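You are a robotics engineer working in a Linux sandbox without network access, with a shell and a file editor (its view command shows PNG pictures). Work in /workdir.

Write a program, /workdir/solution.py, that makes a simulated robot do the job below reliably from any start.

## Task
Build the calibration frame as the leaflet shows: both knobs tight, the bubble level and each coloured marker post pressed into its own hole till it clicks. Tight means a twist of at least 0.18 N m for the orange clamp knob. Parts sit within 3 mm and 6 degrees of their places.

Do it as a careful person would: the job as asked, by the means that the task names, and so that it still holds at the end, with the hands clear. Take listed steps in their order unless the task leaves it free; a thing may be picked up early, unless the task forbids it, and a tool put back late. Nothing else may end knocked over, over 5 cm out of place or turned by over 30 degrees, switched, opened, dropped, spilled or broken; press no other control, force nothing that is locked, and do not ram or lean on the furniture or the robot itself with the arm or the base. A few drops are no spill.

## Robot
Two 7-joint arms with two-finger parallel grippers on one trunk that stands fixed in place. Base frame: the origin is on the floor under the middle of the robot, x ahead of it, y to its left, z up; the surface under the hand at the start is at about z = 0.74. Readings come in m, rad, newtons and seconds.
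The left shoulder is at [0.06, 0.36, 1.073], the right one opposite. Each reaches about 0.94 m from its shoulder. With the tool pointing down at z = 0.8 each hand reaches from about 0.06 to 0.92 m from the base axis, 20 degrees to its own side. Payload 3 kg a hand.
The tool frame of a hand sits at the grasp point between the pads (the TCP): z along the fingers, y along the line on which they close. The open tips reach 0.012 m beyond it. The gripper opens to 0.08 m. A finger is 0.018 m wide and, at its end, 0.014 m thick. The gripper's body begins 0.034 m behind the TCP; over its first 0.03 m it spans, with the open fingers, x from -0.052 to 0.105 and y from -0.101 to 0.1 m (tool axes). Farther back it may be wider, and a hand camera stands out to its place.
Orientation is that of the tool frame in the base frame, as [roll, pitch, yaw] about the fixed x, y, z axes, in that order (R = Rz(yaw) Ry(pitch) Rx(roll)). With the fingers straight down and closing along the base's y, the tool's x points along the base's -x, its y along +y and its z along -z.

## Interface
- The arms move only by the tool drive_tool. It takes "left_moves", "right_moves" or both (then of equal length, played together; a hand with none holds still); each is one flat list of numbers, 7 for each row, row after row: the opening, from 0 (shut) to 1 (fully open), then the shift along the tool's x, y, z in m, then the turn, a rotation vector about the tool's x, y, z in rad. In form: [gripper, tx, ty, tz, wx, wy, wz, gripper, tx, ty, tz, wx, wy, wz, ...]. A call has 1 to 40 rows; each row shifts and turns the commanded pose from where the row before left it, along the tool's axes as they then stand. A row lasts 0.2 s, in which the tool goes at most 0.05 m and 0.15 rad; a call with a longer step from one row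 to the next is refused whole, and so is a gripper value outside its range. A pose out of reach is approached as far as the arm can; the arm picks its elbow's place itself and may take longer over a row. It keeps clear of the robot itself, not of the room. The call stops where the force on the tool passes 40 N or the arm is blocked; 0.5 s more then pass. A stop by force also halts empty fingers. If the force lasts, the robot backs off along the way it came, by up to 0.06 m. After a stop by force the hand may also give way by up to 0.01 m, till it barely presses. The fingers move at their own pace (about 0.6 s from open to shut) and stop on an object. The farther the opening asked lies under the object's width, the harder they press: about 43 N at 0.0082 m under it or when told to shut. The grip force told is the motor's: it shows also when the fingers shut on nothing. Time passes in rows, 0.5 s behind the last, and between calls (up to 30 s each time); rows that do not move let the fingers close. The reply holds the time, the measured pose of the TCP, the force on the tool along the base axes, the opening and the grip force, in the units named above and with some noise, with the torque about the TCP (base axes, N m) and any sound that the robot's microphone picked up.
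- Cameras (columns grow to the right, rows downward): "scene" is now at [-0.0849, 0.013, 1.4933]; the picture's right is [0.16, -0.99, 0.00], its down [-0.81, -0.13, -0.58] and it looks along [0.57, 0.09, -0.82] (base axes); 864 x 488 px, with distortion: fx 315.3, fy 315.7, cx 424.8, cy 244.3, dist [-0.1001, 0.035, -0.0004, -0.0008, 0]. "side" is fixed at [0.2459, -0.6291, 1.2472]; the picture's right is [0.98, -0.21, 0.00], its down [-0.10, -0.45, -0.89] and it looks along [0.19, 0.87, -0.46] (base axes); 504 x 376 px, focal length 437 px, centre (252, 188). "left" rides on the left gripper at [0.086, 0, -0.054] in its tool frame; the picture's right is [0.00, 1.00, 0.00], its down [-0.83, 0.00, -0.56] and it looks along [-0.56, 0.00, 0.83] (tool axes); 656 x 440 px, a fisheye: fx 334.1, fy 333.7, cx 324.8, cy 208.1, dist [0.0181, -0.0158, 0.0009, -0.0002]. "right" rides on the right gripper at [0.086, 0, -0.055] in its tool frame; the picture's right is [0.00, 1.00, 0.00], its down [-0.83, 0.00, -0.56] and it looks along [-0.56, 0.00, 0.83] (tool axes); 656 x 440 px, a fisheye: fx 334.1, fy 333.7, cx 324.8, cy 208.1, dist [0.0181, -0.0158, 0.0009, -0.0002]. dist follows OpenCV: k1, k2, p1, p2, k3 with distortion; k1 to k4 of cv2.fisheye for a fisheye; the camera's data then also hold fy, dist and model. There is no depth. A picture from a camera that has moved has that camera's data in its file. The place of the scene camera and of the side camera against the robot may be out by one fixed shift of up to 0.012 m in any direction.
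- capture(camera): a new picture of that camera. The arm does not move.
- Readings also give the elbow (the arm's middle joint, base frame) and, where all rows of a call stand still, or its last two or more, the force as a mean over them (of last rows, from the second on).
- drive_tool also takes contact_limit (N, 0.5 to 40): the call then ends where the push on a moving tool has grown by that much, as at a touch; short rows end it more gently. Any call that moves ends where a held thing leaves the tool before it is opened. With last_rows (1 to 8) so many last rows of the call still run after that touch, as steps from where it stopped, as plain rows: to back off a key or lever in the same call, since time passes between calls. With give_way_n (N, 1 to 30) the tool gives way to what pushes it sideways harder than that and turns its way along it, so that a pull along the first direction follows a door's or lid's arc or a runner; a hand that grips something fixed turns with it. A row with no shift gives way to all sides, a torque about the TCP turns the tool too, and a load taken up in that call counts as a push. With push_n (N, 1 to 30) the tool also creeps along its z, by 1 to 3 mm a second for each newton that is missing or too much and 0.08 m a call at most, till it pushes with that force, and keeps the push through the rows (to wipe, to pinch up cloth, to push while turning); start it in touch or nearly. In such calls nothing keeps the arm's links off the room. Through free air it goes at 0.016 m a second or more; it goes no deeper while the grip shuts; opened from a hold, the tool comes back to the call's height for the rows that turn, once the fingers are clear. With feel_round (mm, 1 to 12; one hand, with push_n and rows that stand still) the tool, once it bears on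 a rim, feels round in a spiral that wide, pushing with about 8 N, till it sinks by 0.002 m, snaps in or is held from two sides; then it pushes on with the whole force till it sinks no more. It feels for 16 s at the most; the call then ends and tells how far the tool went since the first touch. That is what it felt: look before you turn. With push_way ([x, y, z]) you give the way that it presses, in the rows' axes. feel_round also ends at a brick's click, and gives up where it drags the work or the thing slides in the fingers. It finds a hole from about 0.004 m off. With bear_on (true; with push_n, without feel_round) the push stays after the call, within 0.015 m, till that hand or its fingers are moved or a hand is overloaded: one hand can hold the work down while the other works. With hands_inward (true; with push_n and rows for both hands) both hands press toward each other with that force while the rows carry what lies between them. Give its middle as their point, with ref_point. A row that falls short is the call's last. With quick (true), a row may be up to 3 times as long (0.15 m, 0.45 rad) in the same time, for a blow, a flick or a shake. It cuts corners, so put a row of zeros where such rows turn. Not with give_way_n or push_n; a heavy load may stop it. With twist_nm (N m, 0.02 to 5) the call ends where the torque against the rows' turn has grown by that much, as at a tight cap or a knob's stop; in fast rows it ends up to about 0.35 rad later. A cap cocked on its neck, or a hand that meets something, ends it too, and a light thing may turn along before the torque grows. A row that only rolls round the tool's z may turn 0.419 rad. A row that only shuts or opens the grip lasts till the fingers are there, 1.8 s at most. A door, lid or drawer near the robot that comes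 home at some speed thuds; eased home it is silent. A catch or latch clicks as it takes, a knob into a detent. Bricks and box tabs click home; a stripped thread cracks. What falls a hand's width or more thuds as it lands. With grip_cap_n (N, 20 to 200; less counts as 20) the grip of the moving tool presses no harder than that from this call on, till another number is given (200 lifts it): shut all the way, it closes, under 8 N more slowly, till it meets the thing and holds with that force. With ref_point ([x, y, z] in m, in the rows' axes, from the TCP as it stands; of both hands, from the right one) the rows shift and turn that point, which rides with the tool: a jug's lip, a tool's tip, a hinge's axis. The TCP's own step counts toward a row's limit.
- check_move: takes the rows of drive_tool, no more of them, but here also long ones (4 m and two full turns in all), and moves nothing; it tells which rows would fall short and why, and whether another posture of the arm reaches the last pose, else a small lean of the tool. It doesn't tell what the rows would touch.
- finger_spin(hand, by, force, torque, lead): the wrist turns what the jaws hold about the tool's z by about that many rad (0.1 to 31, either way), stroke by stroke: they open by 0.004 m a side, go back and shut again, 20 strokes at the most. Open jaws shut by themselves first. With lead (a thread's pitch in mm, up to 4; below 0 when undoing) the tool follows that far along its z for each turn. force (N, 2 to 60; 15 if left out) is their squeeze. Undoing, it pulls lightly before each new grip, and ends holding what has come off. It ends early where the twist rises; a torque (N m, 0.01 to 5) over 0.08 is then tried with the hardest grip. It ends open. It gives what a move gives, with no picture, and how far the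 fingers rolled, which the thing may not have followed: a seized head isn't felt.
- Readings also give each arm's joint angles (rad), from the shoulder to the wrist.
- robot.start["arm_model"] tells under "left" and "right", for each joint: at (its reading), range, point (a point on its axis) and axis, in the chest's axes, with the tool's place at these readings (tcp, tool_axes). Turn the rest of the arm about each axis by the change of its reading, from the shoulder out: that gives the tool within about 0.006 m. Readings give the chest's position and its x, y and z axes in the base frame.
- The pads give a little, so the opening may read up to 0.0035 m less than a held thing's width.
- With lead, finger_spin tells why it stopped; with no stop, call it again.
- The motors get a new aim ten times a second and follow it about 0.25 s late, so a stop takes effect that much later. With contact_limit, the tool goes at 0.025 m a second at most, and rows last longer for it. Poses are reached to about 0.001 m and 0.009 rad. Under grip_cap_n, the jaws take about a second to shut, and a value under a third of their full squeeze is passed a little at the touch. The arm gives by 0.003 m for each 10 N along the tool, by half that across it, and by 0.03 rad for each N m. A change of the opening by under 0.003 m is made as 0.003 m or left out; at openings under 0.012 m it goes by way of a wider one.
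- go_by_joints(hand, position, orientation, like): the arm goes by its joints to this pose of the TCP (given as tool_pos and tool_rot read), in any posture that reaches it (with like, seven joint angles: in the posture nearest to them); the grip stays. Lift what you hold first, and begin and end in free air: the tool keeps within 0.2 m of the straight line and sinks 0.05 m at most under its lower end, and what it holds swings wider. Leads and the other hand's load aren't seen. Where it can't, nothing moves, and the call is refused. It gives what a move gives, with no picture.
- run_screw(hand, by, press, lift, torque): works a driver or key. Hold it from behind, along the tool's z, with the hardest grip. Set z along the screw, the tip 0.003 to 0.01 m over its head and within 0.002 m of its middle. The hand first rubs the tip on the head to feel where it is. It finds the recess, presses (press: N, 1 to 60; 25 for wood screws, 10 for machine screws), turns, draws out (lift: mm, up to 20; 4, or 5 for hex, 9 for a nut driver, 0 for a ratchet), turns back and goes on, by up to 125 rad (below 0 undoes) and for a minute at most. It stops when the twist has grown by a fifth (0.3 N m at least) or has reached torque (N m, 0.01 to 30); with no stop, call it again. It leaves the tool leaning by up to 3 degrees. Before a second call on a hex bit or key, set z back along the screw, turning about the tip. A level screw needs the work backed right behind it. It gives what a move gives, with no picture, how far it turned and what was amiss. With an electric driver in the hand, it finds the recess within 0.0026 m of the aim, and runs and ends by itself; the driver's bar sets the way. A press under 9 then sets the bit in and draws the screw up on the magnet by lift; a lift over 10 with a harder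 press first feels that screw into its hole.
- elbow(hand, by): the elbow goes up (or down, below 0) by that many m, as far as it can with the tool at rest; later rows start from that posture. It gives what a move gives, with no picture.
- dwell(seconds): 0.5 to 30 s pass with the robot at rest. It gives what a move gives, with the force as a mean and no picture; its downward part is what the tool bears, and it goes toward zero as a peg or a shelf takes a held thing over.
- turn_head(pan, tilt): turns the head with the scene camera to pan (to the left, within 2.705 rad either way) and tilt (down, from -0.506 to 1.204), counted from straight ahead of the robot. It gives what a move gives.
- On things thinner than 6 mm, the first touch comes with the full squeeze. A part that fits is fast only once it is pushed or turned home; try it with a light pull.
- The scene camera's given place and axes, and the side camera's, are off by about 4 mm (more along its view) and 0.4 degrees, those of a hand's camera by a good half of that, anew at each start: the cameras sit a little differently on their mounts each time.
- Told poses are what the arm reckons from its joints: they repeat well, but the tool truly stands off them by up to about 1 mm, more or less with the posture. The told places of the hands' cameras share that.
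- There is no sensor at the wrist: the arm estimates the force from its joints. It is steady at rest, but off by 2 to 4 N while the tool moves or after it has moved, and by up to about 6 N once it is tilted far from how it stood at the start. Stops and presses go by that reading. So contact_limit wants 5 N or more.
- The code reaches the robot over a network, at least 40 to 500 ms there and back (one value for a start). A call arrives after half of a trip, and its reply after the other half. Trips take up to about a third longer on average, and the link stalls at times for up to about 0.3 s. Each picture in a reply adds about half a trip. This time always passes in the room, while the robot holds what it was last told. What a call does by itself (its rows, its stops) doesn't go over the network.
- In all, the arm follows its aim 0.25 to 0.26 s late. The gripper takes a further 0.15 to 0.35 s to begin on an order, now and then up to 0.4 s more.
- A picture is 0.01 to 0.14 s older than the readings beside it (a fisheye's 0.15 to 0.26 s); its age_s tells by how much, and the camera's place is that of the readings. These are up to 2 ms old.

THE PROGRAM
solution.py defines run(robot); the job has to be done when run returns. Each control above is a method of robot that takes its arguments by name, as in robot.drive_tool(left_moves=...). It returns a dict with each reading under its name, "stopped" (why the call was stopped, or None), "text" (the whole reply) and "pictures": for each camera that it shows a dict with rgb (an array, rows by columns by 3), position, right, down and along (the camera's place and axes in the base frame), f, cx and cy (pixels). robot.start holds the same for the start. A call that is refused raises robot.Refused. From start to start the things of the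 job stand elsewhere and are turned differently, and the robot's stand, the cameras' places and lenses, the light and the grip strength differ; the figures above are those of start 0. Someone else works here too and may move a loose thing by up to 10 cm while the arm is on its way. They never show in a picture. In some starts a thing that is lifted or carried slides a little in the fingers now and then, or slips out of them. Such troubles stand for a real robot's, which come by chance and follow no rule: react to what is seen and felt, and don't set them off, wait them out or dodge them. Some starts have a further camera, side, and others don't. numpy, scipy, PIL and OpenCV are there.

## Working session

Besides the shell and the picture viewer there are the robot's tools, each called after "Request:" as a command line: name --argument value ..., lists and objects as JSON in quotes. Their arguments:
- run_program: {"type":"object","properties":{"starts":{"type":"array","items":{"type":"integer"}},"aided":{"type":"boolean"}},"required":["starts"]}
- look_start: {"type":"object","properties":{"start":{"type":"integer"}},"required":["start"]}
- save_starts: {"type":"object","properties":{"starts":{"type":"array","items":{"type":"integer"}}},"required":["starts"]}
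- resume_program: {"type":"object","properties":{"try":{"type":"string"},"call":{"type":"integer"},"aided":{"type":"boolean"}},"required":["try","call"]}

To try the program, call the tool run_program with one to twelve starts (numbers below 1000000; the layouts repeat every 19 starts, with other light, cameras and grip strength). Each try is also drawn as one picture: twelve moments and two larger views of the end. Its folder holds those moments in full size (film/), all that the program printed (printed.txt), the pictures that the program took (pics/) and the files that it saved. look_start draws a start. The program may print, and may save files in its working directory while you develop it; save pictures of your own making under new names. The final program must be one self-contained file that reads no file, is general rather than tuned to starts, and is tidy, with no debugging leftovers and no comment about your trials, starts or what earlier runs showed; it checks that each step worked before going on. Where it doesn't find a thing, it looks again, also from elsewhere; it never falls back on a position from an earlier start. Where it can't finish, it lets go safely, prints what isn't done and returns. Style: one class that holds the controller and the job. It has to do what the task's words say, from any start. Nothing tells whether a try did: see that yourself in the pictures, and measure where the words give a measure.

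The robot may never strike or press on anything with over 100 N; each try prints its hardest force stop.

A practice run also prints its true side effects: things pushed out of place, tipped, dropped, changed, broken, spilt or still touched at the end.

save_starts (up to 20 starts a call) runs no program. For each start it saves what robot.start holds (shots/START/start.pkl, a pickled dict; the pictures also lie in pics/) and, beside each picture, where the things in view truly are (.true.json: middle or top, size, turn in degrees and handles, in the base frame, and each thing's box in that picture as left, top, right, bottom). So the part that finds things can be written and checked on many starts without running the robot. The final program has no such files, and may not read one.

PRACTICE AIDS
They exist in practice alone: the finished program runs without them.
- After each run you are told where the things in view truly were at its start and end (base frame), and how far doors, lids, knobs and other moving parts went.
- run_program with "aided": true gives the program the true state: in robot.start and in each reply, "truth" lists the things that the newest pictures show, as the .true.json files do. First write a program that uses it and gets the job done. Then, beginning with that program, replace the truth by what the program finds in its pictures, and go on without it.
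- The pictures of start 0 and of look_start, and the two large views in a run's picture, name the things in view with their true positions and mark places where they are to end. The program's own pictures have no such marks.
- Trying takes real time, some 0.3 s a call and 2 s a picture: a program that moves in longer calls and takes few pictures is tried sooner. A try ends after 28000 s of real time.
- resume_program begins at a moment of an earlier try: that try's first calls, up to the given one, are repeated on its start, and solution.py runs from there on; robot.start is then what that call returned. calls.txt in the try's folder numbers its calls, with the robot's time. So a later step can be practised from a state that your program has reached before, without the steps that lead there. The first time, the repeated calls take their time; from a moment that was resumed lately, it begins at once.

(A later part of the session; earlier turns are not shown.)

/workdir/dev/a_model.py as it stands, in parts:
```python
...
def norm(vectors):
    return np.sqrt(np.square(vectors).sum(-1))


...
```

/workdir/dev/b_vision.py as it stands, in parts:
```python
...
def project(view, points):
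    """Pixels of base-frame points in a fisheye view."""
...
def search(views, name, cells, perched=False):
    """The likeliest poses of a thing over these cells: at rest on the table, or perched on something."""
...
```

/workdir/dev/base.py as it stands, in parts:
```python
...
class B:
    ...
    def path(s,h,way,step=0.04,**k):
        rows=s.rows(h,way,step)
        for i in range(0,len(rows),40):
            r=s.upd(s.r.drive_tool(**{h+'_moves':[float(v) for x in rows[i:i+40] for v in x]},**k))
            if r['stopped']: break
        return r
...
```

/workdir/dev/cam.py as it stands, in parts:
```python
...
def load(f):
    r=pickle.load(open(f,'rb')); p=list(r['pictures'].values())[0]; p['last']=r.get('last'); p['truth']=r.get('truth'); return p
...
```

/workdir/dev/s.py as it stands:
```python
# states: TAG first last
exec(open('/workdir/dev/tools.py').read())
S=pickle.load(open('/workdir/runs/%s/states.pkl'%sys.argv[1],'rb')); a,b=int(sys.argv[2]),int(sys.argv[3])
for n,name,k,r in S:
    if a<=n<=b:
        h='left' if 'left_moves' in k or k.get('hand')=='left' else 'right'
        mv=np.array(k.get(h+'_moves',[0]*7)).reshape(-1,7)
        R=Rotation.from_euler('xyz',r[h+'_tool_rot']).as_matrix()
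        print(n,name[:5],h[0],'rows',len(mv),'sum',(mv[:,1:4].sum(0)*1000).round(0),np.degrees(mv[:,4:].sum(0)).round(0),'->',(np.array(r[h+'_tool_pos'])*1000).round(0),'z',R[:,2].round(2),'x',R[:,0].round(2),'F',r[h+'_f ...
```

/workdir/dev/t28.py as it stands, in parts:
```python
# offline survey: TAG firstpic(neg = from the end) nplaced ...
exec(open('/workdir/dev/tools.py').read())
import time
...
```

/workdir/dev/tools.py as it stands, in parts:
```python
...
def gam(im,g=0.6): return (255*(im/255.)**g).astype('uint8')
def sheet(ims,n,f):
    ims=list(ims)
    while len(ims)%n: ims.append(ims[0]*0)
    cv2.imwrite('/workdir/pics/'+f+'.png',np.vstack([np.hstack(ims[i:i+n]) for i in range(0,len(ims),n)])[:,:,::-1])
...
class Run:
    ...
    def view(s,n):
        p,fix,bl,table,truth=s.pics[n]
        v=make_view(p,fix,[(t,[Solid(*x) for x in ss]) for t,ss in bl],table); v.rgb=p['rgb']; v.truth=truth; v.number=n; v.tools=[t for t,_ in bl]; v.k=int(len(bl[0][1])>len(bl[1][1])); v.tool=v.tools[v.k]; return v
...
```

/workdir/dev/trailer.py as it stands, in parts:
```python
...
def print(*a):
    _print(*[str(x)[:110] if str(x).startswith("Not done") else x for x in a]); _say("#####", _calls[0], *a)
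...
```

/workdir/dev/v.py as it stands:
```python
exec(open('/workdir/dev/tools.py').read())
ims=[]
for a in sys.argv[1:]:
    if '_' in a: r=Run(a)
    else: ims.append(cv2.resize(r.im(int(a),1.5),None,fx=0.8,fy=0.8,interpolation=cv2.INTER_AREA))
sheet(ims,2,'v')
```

```bash
cd /workdir; python dev/v.py 037_start17 127 128 129 126; python dev/s.py 037_start17 944 953
```

```text
944 drive r rows 1 sum [ 0. -0. -0.] [ 0. -0.  0.] -> [ 641. -332.  799.] z [ 0. -0. -1.] x [-0.71 -0.7  -0.  ] F [2.8, 1.5, 0.6] o 0.0335  
945 drive r rows 1 sum [0. 0. 0.] [0. 0. 0.] -> [ 641. -332.  799.] z [ 0. -0. -1.] x [-0.71 -0.7  -0.  ] F [3.0, 1.5, 0.5] o 0.0075  
946 drive r rows 4 sum [ -0.  -0. -15.] [0. 0. 0.] -> [ 641. -332.  814.] z [ 0. -0. -1.] x [-0.71 -0.7  -0.  ] F [4.4, 0.6, 0.3] o 0.0075  
947 drive r rows 2 sum [ -0.  -0. -35.] [ 0. -0. -0.] -> [ 641. -332.  848.] z [ 0. -0. -1.] x [-0.71 -0.7  -0.  ] F [3.4, -0.8, -1.1] o 0.0075  
948 drive r rows 9 sum [-262.  199.   -0.] [ -0.   0. -30.] -> [611.  -1. 849.] z [ 0. -0. -1.] x [-0.26 -0.97  0.  ] F [1.4, -1.6, 0.7] o 0.0075  
949 drive r rows 4 sum [0. 0. 0.] [0. 0. 0.] -> [611.  -0. 849.] z [-0.  0. -1.] x [-0.26 -0.97 -0.  ] F [1.3, -1.2, 0.6] o 0.0174  
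950 dwell r rows 1 sum [0 0 0] [0. 0. 0.] -> [611.  -0. 849.] z [-0.  0. -1.] x [-0.26 -0.97 -0.  ] F [1.1, -1.2, 0.6] o 0.0174  
952 drive l rows 1 sum [0. 0. 0.] [0. 0. 0.] -> [ 300.  549. 1100.] z [-0.  0. -1.] x [-1.  0.  0.] F [-0.8, -1.8, -0.8] o 0.08  
953 drive r rows 5 sum [ -0.   0. -40.] [0. 0. 0.] -> [610.  -0. 889.] z [-0.  0. -1.] x [-0.26 -0.97 -0.  ] F [2.4, 0.2, 0.9] o 0.0174  
```

View /workdir/pics/v.png

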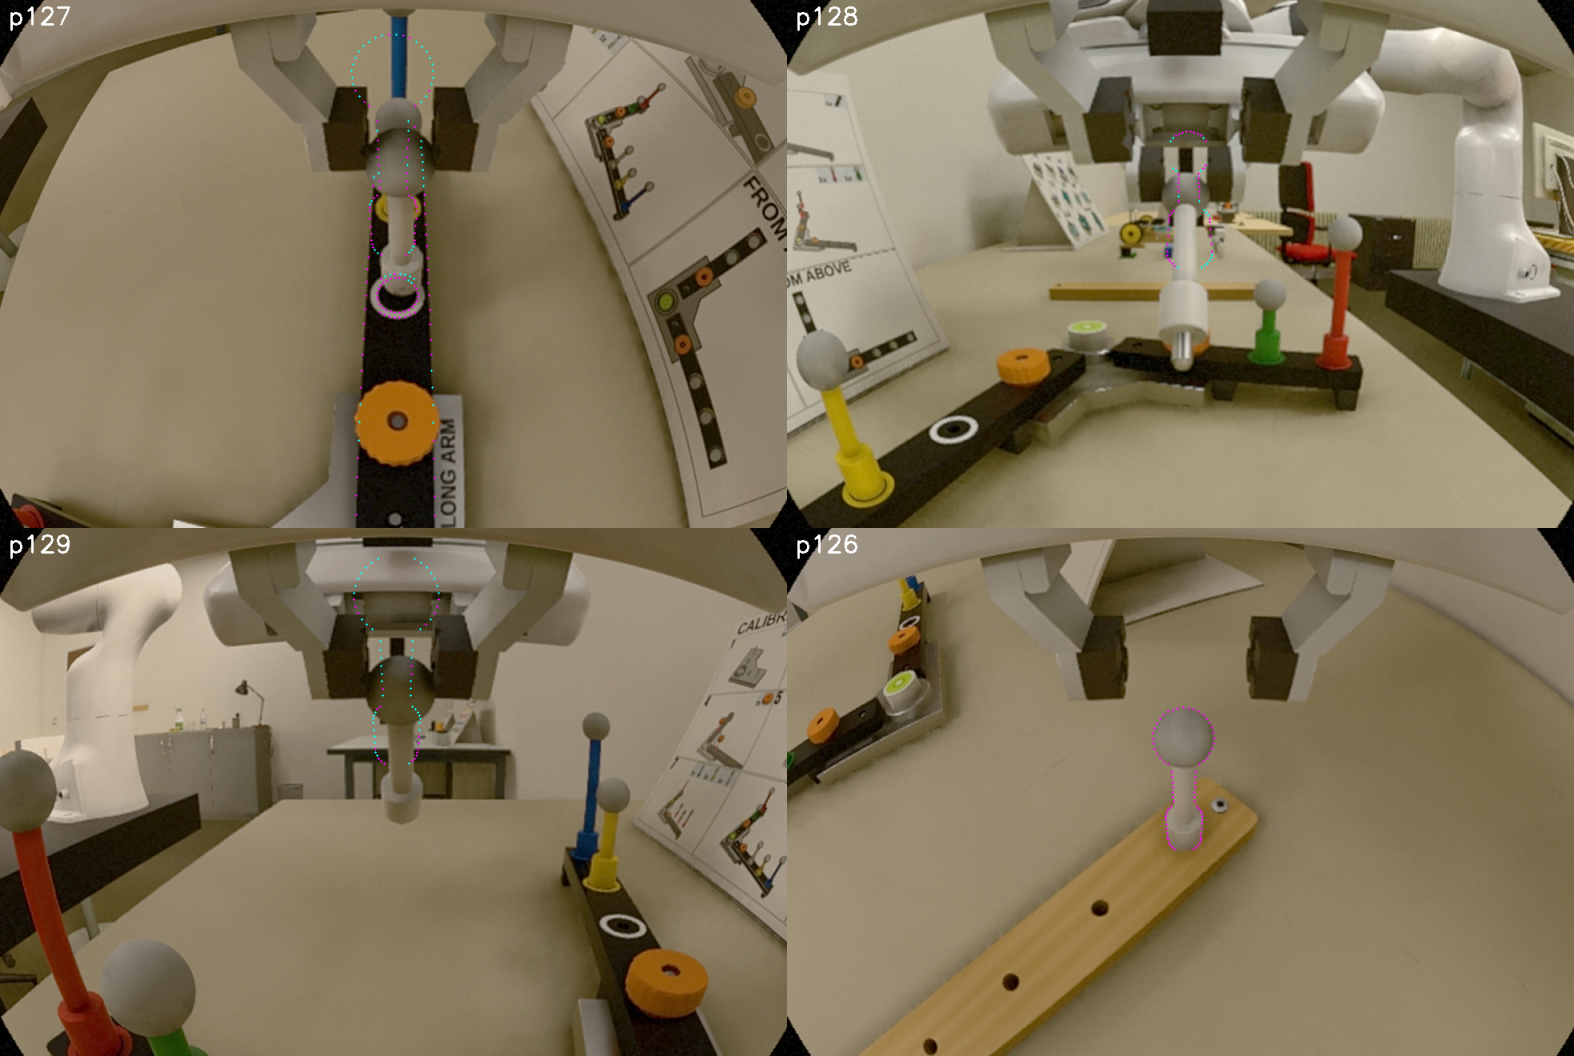

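```bash
cd /workdir; cat > dev/t29.py <<'E'
import glob,re,pickle,os,numpy as np
for d in sorted(glob.glob('/workdir/runs/0*_start*')):
    f=d+'/log.txt'
    if not os.path.exists(f): continue
    L=open(f).read().split('\n')
    out=[]
    for i,l in enumerate(L):
        if l.startswith('#####') and 'slipped' in l and not any('CHAOS' in x for x in L[max(i-3,0):i]):
            call=int(l.split()[1]); name=re.search('the (.*) slipped',l).group(1)
            s=''
            try:
                st=pickle.load(open(d+'/states.pkl','rb'))
                e=[x for x in st if x[0]==call][0]; h='left' if 'left_moves' in e[2] else 'right'
                s='z=%.0f rows %d at %s'%(1000*(e[3][h+'_tool_pos'][2]-0.74),len(e[2][h+'_moves'])//7,np.round(e[3][h+'_tool_pos'][:2],2))
                n=sum(1 for x in st if x[0]<=call and x[1]=='dwell')
                pics=pickle.load(open(d+'/data.pkl','rb'))[0]
                T={ (t['name'],t['tilt'],tuple(np.round(t['centre'],2).tolist())) for p in pics[n:n+10] for t in (p[4] or []) if name.split()[-1] in t['name'] and (name.split()[0] in t['name'] or 'knob' in name)}
                s+=' '+str([(t[1],t[2]) for t in T])
            except Exception as ex: s+=' ? '+str(ex)[:30]
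            out.append((call,name,s))
    for o in out: print(d[14:],*o)
print(len(glob.glob('/workdir/runs/0[23]*_start*')))
E
python dev/t29.py
```

```text
021_start0 435 long arm  ? [Errno 2] No such file or dire
021_start0 547 long arm  ? [Errno 2] No such file or dire
023_start7 50 corner z=42 rows 20 at [0.62 0.11] [(0, (0.61, 0.15, 0.76))]
023_start7 146 short arm z=42 rows 4 at [0.61 0.26] [(0, (0.63, 0.26, 0.75))]
023_start9 51 corner z=83 rows 5 at [0.68 0.04] [(0, (0.7, 0.01, 0.76))]
023_start9 147 short arm z=80 rows 13 at [0.66 0.17] []
026_start0 49 corner z=43 rows 17 at [0.48 0.05] [(0, (0.49, 0.1, 0.76))]
026_start11 75 corner z=43 rows 4 at [0.72 0.16] [(0, (0.75, 0.13, 0.76))]
026_start11 126 corner z=42 rows 4 at [0.72 0.16] [(0, (0.76, 0.12, 0.76))]
026_start5 70 long arm z=80 rows 2 at [0.56 0.39] [(0, (0.51, 0.4, 0.75))]
026_start6 472 green post z=76 rows 14 at [ 0.72 -0.04] [(87, (0.7, -0.08, 0.75))]
026_start6 690 yellow post z=78 rows 13 at [ 0.7  -0.05] [(88, (0.69, -0.06, 0.75))]
026_start7 96 short arm z=65 rows 2 at [0.61 0.26] [(0, (0.62, 0.26, 0.75))]
026_start9 69 long arm z=85 rows 14 at [0.68 0.1 ] [(0, (0.67, 0.14, 0.75))]
033_start13 73 long arm z=81 rows 2 at [0.75 0.42] [(90, (0.69, 0.41, 0.75))]
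033_start15 352 green post z=136 rows 8 at [0.42 0.07] [(87, (0.44, -0.08, 0.75))]
036_start17 48 corner z=45 rows 4 at [ 0.57 -0.11] [(0, (0.54, -0.06, 0.76))]
036_start17 100 corner z=43 rows 4 at [ 0.56 -0.1 ] [(0, (0.54, -0.05, 0.76))]
036_start17 150 corner z=42 rows 4 at [ 0.56 -0.09] [(0, (0.54, -0.05, 0.76))]
036_start24 50 corner z=43 rows 12 at [0.66 0.21] [(0, (0.65, 0.18, 0.76))]
036_start25 147 short arm z=83 rows 15 at [0.61 0.24] [(0, (0.65, 0.24, 0.75))]
036_start25 198 short arm z=42 rows 4 at [0.67 0.25] [(0, (0.64, 0.24, 0.75))]
036_start25 274 short arm z=72 rows 15 at [0.6  0.31] [(0, (0.6, 0.32, 0.75))]
036_start25 663 green post z=32 rows 9 at [0.79 0.03] [(87, (0.82, 0.05, 0.75))]
037_start24 49 corner z=46 rows 12 at [0.55 0.16] [(0, (0.51, 0.19, 0.76))]
037_start26 1321 level z=35 rows 10 at [0.48 0.16] [(0, (0.48, 0.16, 0.75))]
56
```

```bash
cd /workdir; cat > dev/t30.py <<'E'
# crops round a place in the last survey: TAG firstpic x y ...
exec(open('/workdir/dev/tools.py').read())
a=sys.argv[1:]; ims=[]
for tag,n,x,y in zip(a[::4],a[1::4],a[2::4],a[3::4]):
    r=Run(tag); n=int(n)%len(r.pics); P=np.array([float(x),float(y),0.75]); c=[]
    for k in range(n,n+10):
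        v=r.view(k); u=project(v,P[None])[0]
        if 30<u[0]<620 and 30<u[1]<410 and v.free[int(u[1]),int(u[0])]: c.append((norm(v.eye[:3,3]-P),k,v,u))
    c=sorted(c,key=lambda e:e[0]); c=(c*4)[:4]
    for d,k,v,u in c:
        h=int(os.environ.get('H',60)) if (os:=__import__('os')) else 0
        im=cv2.getRectSubPix(gam(v.rgb),(2*h,2*h),tuple(map(float,u))); im=np.ascontiguousarray(cv2.resize(im,(380,380),interpolation=cv2.INTER_CUBIC)[::-1,::-1])
        cv2.putText(im,'%s p%d'%(tag[-2:],k),(5,20),0,0.7,(255,255,255),2); ims.append(im)
sheet(ims,4,'v')
E
grep -n "survey\|fit p" runs/037_start26/log.txt | sed -n 50,75p | cut -c1-80; grep -n "survey" -B3 runs/037_start21/log.txt | tail -8 | cut -c1-100;  grep -n "survey" -B5 runs/037_start17/log.txt | sed -n 25,36p | cut -c1-100
```

```text
159:723 1584s survey()
163:762 1669s survey()
167:      fit p137 level 0.84 [0.5, -0.2, 0.0] [0.0, -0.0, 0.6]
172:      fit p138 level 0.87 [-0.6, 0.4, 0.0] [-0.0, 0.0, 0.0]
175:      fit p139 yellow 0.51 [-0.1, 0.7, 0.0] [0.0, 0.0, 0.1]
176:      fit p139 yellow 0.51 [8.0, -2.1, 0.0] [0.0, 0.0, 3.2]
177:      fit p139 yellow 0.51 [4.9, -1.7, 0.0] [0.0, 0.0, -8.1]
178:      fit p139 yellow 0.09 [1.6, 0.4, -0.0] [-0.0, -0.0, 9.8]
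185:835 1809s survey()
189:      fit p150 yellow 0.54 [-1.1, 0.5, 0.0] [-0.0, 0.0, 0.1]
190:      fit p150 yellow 0.54 [7.6, 3.5, 0.0] [-0.0, 0.0, 1.2]
191:      fit p150 yellow 0.07 [3.0, -1.7, -0.0] [-0.0, -0.0, -6.2]
192:      fit p150 yellow 0.18 [-7.0, 2.5, 0.0] [-0.0, 0.0, 2.4]
197:      fit p151 yellow 0.73 [-1.6, 0.2, -0.0] [-0.0, 0.0, 0.0]
200:      fit p152 level 0.87 [-0.4, -0.5, 0.0] [-0.0, -0.0, 0.0]
205:      fit p153 level 0.87 [3.0, 2.1, 0.0] [-0.0, -0.0, 0.0]
208:      fit p154 level 0.87 [-0.0, -0.0, 0.0] [-0.0, -0.0, -0.0]
213:      fit p155 level 0.87 [-0.8, 0.2, 0.0] [-0.0, -0.0, -0.0]
216:      fit p156 level 0.87 [-0.1, -0.2, 0.0] [-0.0, 0.0, -0.0]
221:      fit p157 level 0.87 [-1.0, -0.4, 0.0] [-0.0, -0.0, -0.0]
224:      fit p158 level 0.87 [-0.0, 0.2, 0.0] [-0.0, -0.0, 0.0]
229:      fit p159 level 0.87 [-0.9, 0.2, 0.0] [-0.0, -0.0, -0.0]
232:      fit p160 level 0.87 [0.0, 0.1, 0.0] [-0.0, -0.0, -0.0]
237:      fit p161 level 0.87 [-1.0, 0.3, 0.0] [-0.0, -0.0, 0.0]
240:      fit p162 level 0.87 [-0.0, -0.3, 0.0] [-0.0, -0.0, 0.0]
245:      fit p163 level 0.87 [-1.7, 0.4, 0.0] [-0.0, -0.0, 0.0]
53-##### 178 Setback: the second knob slipped out of the fingers.
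54-178 342s free_hands()
55:181 346s survey()
--
63-CHAOS yellow post z 0.042
64-##### 230 Setback: the yellow post slipped out of the fingers.
65-230 456s free_hands()
66:233 461s survey()
87-   ! 309 ['heard: thud']
88-CHAOS second knob z 0.139
89-##### 309 Setback: the second knob slipped out of the fingers.
90-309 554s free_hands()
91:311 556s survey()
--
126-532  close_on(right,<[497.5, -200.3, 765.4] y-120 t0>,.) -> None  z=24.7 F=[1.1, 0.2, 0.3] o=24.
127-533 1122s fit_held(level)
128-CHAOS level z 0.068
129-##### 535 Setback: the level slipped out of the fingers.
130-535 1126s free_hands()
131:538 1129s survey()
```

```bash
cd /workdir; sed -n 105,135p runs/037_start26/log.txt | grep -o "p[0-9]\+" | tail -1; sed -n 100,132p runs/037_start17/log.txt | grep -o " p[0-9]\+" | tail -1; H=45 python dev/t30.py 037_start18 -10 0.442 -0.28 037_start21 42 0.568 -0.016 037_start26 86 0.606 0.105 037_start17 85 0.576 -0.119
```

```text
p75
 p74
```

View /workdir/pics/v.png

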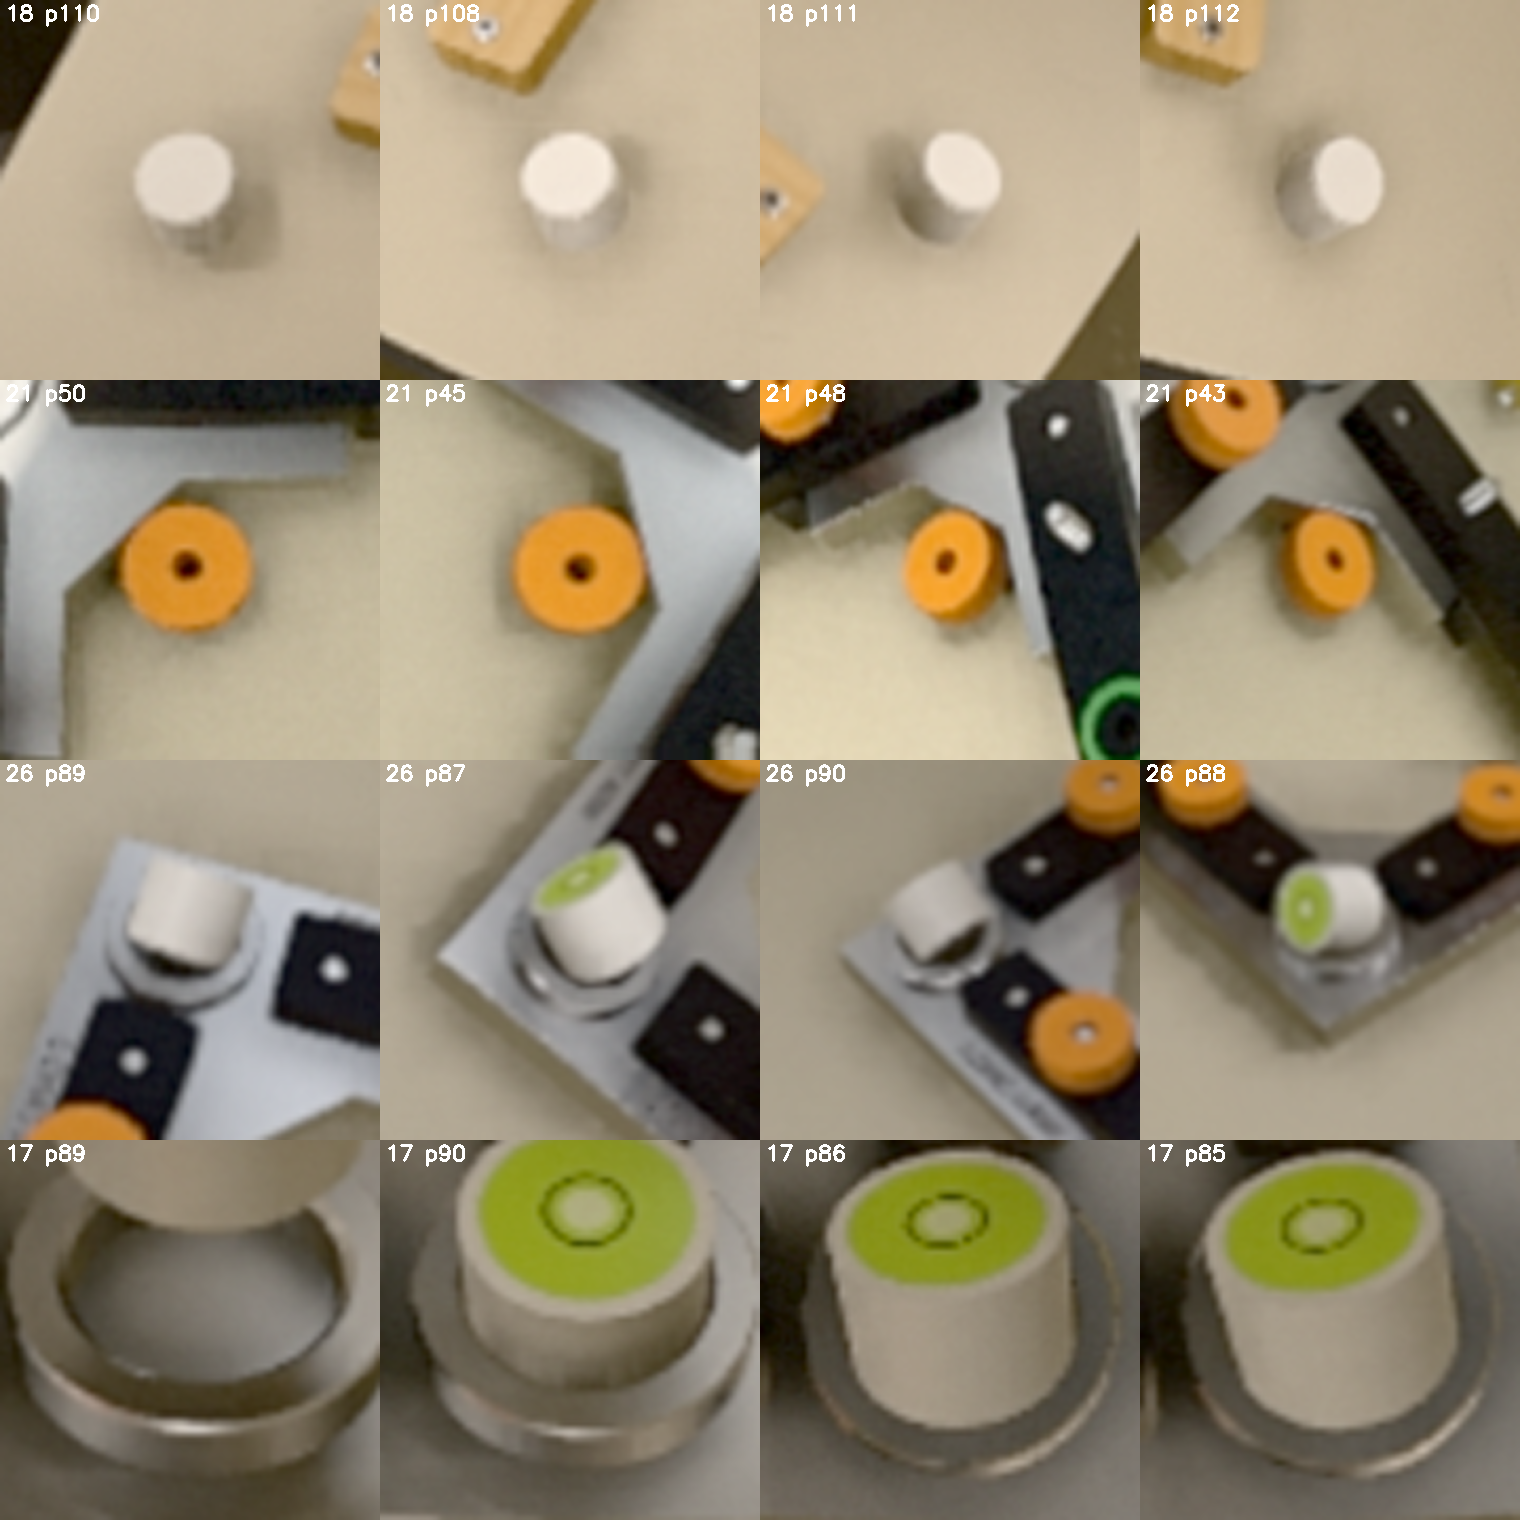

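```bash
cd /workdir; sed -n 140,204p runs/037_start26/log.txt | cut -c1-190
```

```text
630 1365s free_hands()
632 1388s survey()
   truth [('bubble le', [0.606, 0.105, 0.769], 60)]
668 1449s set_aside(level)
668 1449s  take(green post,plan(2.2 left left w0.0146))
      fit p106 green  0.56 [-1.2, 0.6, -0.1] [0.0, -0.0, -0.4]
      fit p106 green  0.53 [2.7, 2.0, -0.0] [-0.0, 0.0, 8.8]
      fit p106 green  0.56 [5.6, 2.3, -0.1] [0.0, -0.0, -7.4]
      fit p106 green  0.06 [3.4, -0.4, -0.0] [0.0, -0.0, -3.6]
676    lower(left,0.7535,0.0050,[0.0, -0.0001, 1.0]) -> -0.0004  z=13.1 F=[-0.5, -1.3, -0.1] o=28.8 g=0.1
678   close_on(left,<[567.9, -13.9, 753.5] y17 t0>,.) -> None  z=12.9 F=[-1.0, -1.8, -0.1] o=13.7 g=37.4
679 1489s  put_down(<[460.0, 180.0, 746.8] y-45 t87>,plan(2.2 left left w0.0146))
CHAOS green post z 0.068
##### 681 Setback: the green post slipped out of the fingers.
681 1493s free_hands()
684 1498s survey()
   truth [('bubble le', [0.606, 0.105, 0.769], 60)]
##### 721 Setback: the level is not to be seen.
721 1560s free_hands()
723 1584s survey()
   truth [('bubble le', [0.606, 0.105, 0.769], 60)]
##### 760 Setback: the level is not to be seen.
760 1645s free_hands()
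762 1669s survey()
   truth [('bubble le', [0.606, 0.105, 0.769], 60)]
798 1729s set_aside(level)
798 1729s  take(level,plan(4.2 left left w0.026))
      fit p137 level 0.84 [0.5, -0.2, 0.0] [0.0, -0.0, 0.6]
806    lower(left,0.7787,0.0050,[-0.0483, 0.0657, 0.9967]) -> -0.0002  z=38.5 F=[-0.8, -0.5, 1.7] o=40.0 g=0.2
808   close_on(left,<[608.2, 108.8, 778.7] y35 t14>,.) -> None  z=38.5 F=[1.4, -0.4, 0.2] o=24.6 g=37.1
809 1769s  put_down(<[500.0, 160.0, 740.0] y0 t0>,plan(4.2 left left w0.026))
816   lower(left,0.7571) -> -0.0001  z=17.0 F=[-4.2, -1.0, 1.9] o=24.6 g=37.5
      fit p138 level 0.87 [-0.6, 0.4, 0.0] [-0.0, 0.0, 0.0]
820 1784s set_aside(green post)
820 1784s  take(yellow post,plan(1.1 left left w0.0146))
      fit p139 yellow 0.51 [-0.1, 0.7, 0.0] [0.0, 0.0, 0.1]
      fit p139 yellow 0.51 [8.0, -2.1, 0.0] [0.0, 0.0, 3.2]
      fit p139 yellow 0.51 [4.9, -1.7, 0.0] [0.0, 0.0, -8.1]
      fit p139 yellow 0.09 [1.6, 0.4, -0.0] [-0.0, -0.0, 9.8]
827    lower(left,0.7536,0.0050,[0.0, 0.0, 1.0]) -> -0.0003  z=13.3 F=[-1.2, -1.2, 2.8] o=28.7 g=0.0
829   close_on(left,<[436.8, 93.0, 753.6] y-16 t0>,.) -> None  z=13.6 F=[-0.1, -1.3, 2.1] o=13.9 g=37.3
830 1801s  put_down(<[460.0, 240.0, 746.9] y0 t88>,plan(1.1 left left w0.0146))
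CHAOS yellow post z 0.05
##### 832 Setback: the yellow post slipped out of the fingers.
832 1805s free_hands()
835 1809s survey()
   truth []
872 1874s set_aside(green post)
872 1874s  take(yellow post,plan(0.9 left left w0.0146))
      fit p150 yellow 0.54 [-1.1, 0.5, 0.0] [-0.0, 0.0, 0.1]
      fit p150 yellow 0.54 [7.6, 3.5, 0.0] [-0.0, 0.0, 1.2]
      fit p150 yellow 0.07 [3.0, -1.7, -0.0] [-0.0, -0.0, -6.2]
      fit p150 yellow 0.18 [-7.0, 2.5, 0.0] [-0.0, 0.0, 2.4]
878    lower(left,0.7535,0.0050,[-0.0, 0.0, 1.0]) -> -0.0008  z=12.7 F=[-1.4, 0.0, 1.1] o=29.0 g=0.0
880   close_on(left,<[441.0, 109.2, 753.5] y5 t0>,.) -> None  z=12.8 F=[-1.0, -1.8, 0.7] o=13.7 g=37.1
881 1913s  put_down(<[460.0, 240.0, 746.9] y0 t88>,plan(0.9 left left w0.0146))
887   lower(left,0.7532) -> 0.0003  z=13.5 F=[-0.6, -1.0, 0.6] o=13.7 g=37.1
      fit p151 yellow 0.73 [-1.6, 0.2, -0.0] [-0.0, 0.0, 0.0]
891 1930s set_aside(green post)
891 1930s  take(level,plan(1.6 left left w0.026))
      fit p152 level 0.87 [-0.4, -0.5, 0.0] [-0.0, -0.0, 0.0]
899    lower(left,0.7654,0.0050,[0.0, 0.0, 1.0]) -> 0.0003  z=25.7 F=[-1.6, 0.8, 0.0] o=39.8 g=0.1
901   close_on(left,<[499.4, 159.4, 765.4] y105 t0>,.) -> None  z=26.1 F=[-1.2, -1.3, 0.5] o=24.5 g=36.4
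902 1946s  put_down(<[480.0, 160.0, 740.0] y0 t0>,plan(1.6 left left w0.026))
909   lower(left,0.7652) -> 0.0011  z=26.3 F=[-2.2, -0.3, 5.8] o=24.5 g=36.6
```

```bash
cd /workdir; H=110 python dev/t30.py 037_start22 -10 0.809 0.264 037_start27 -10 0.634 0.303 037_start24 -10 0.554 0.287
```

```text
(no output)
```

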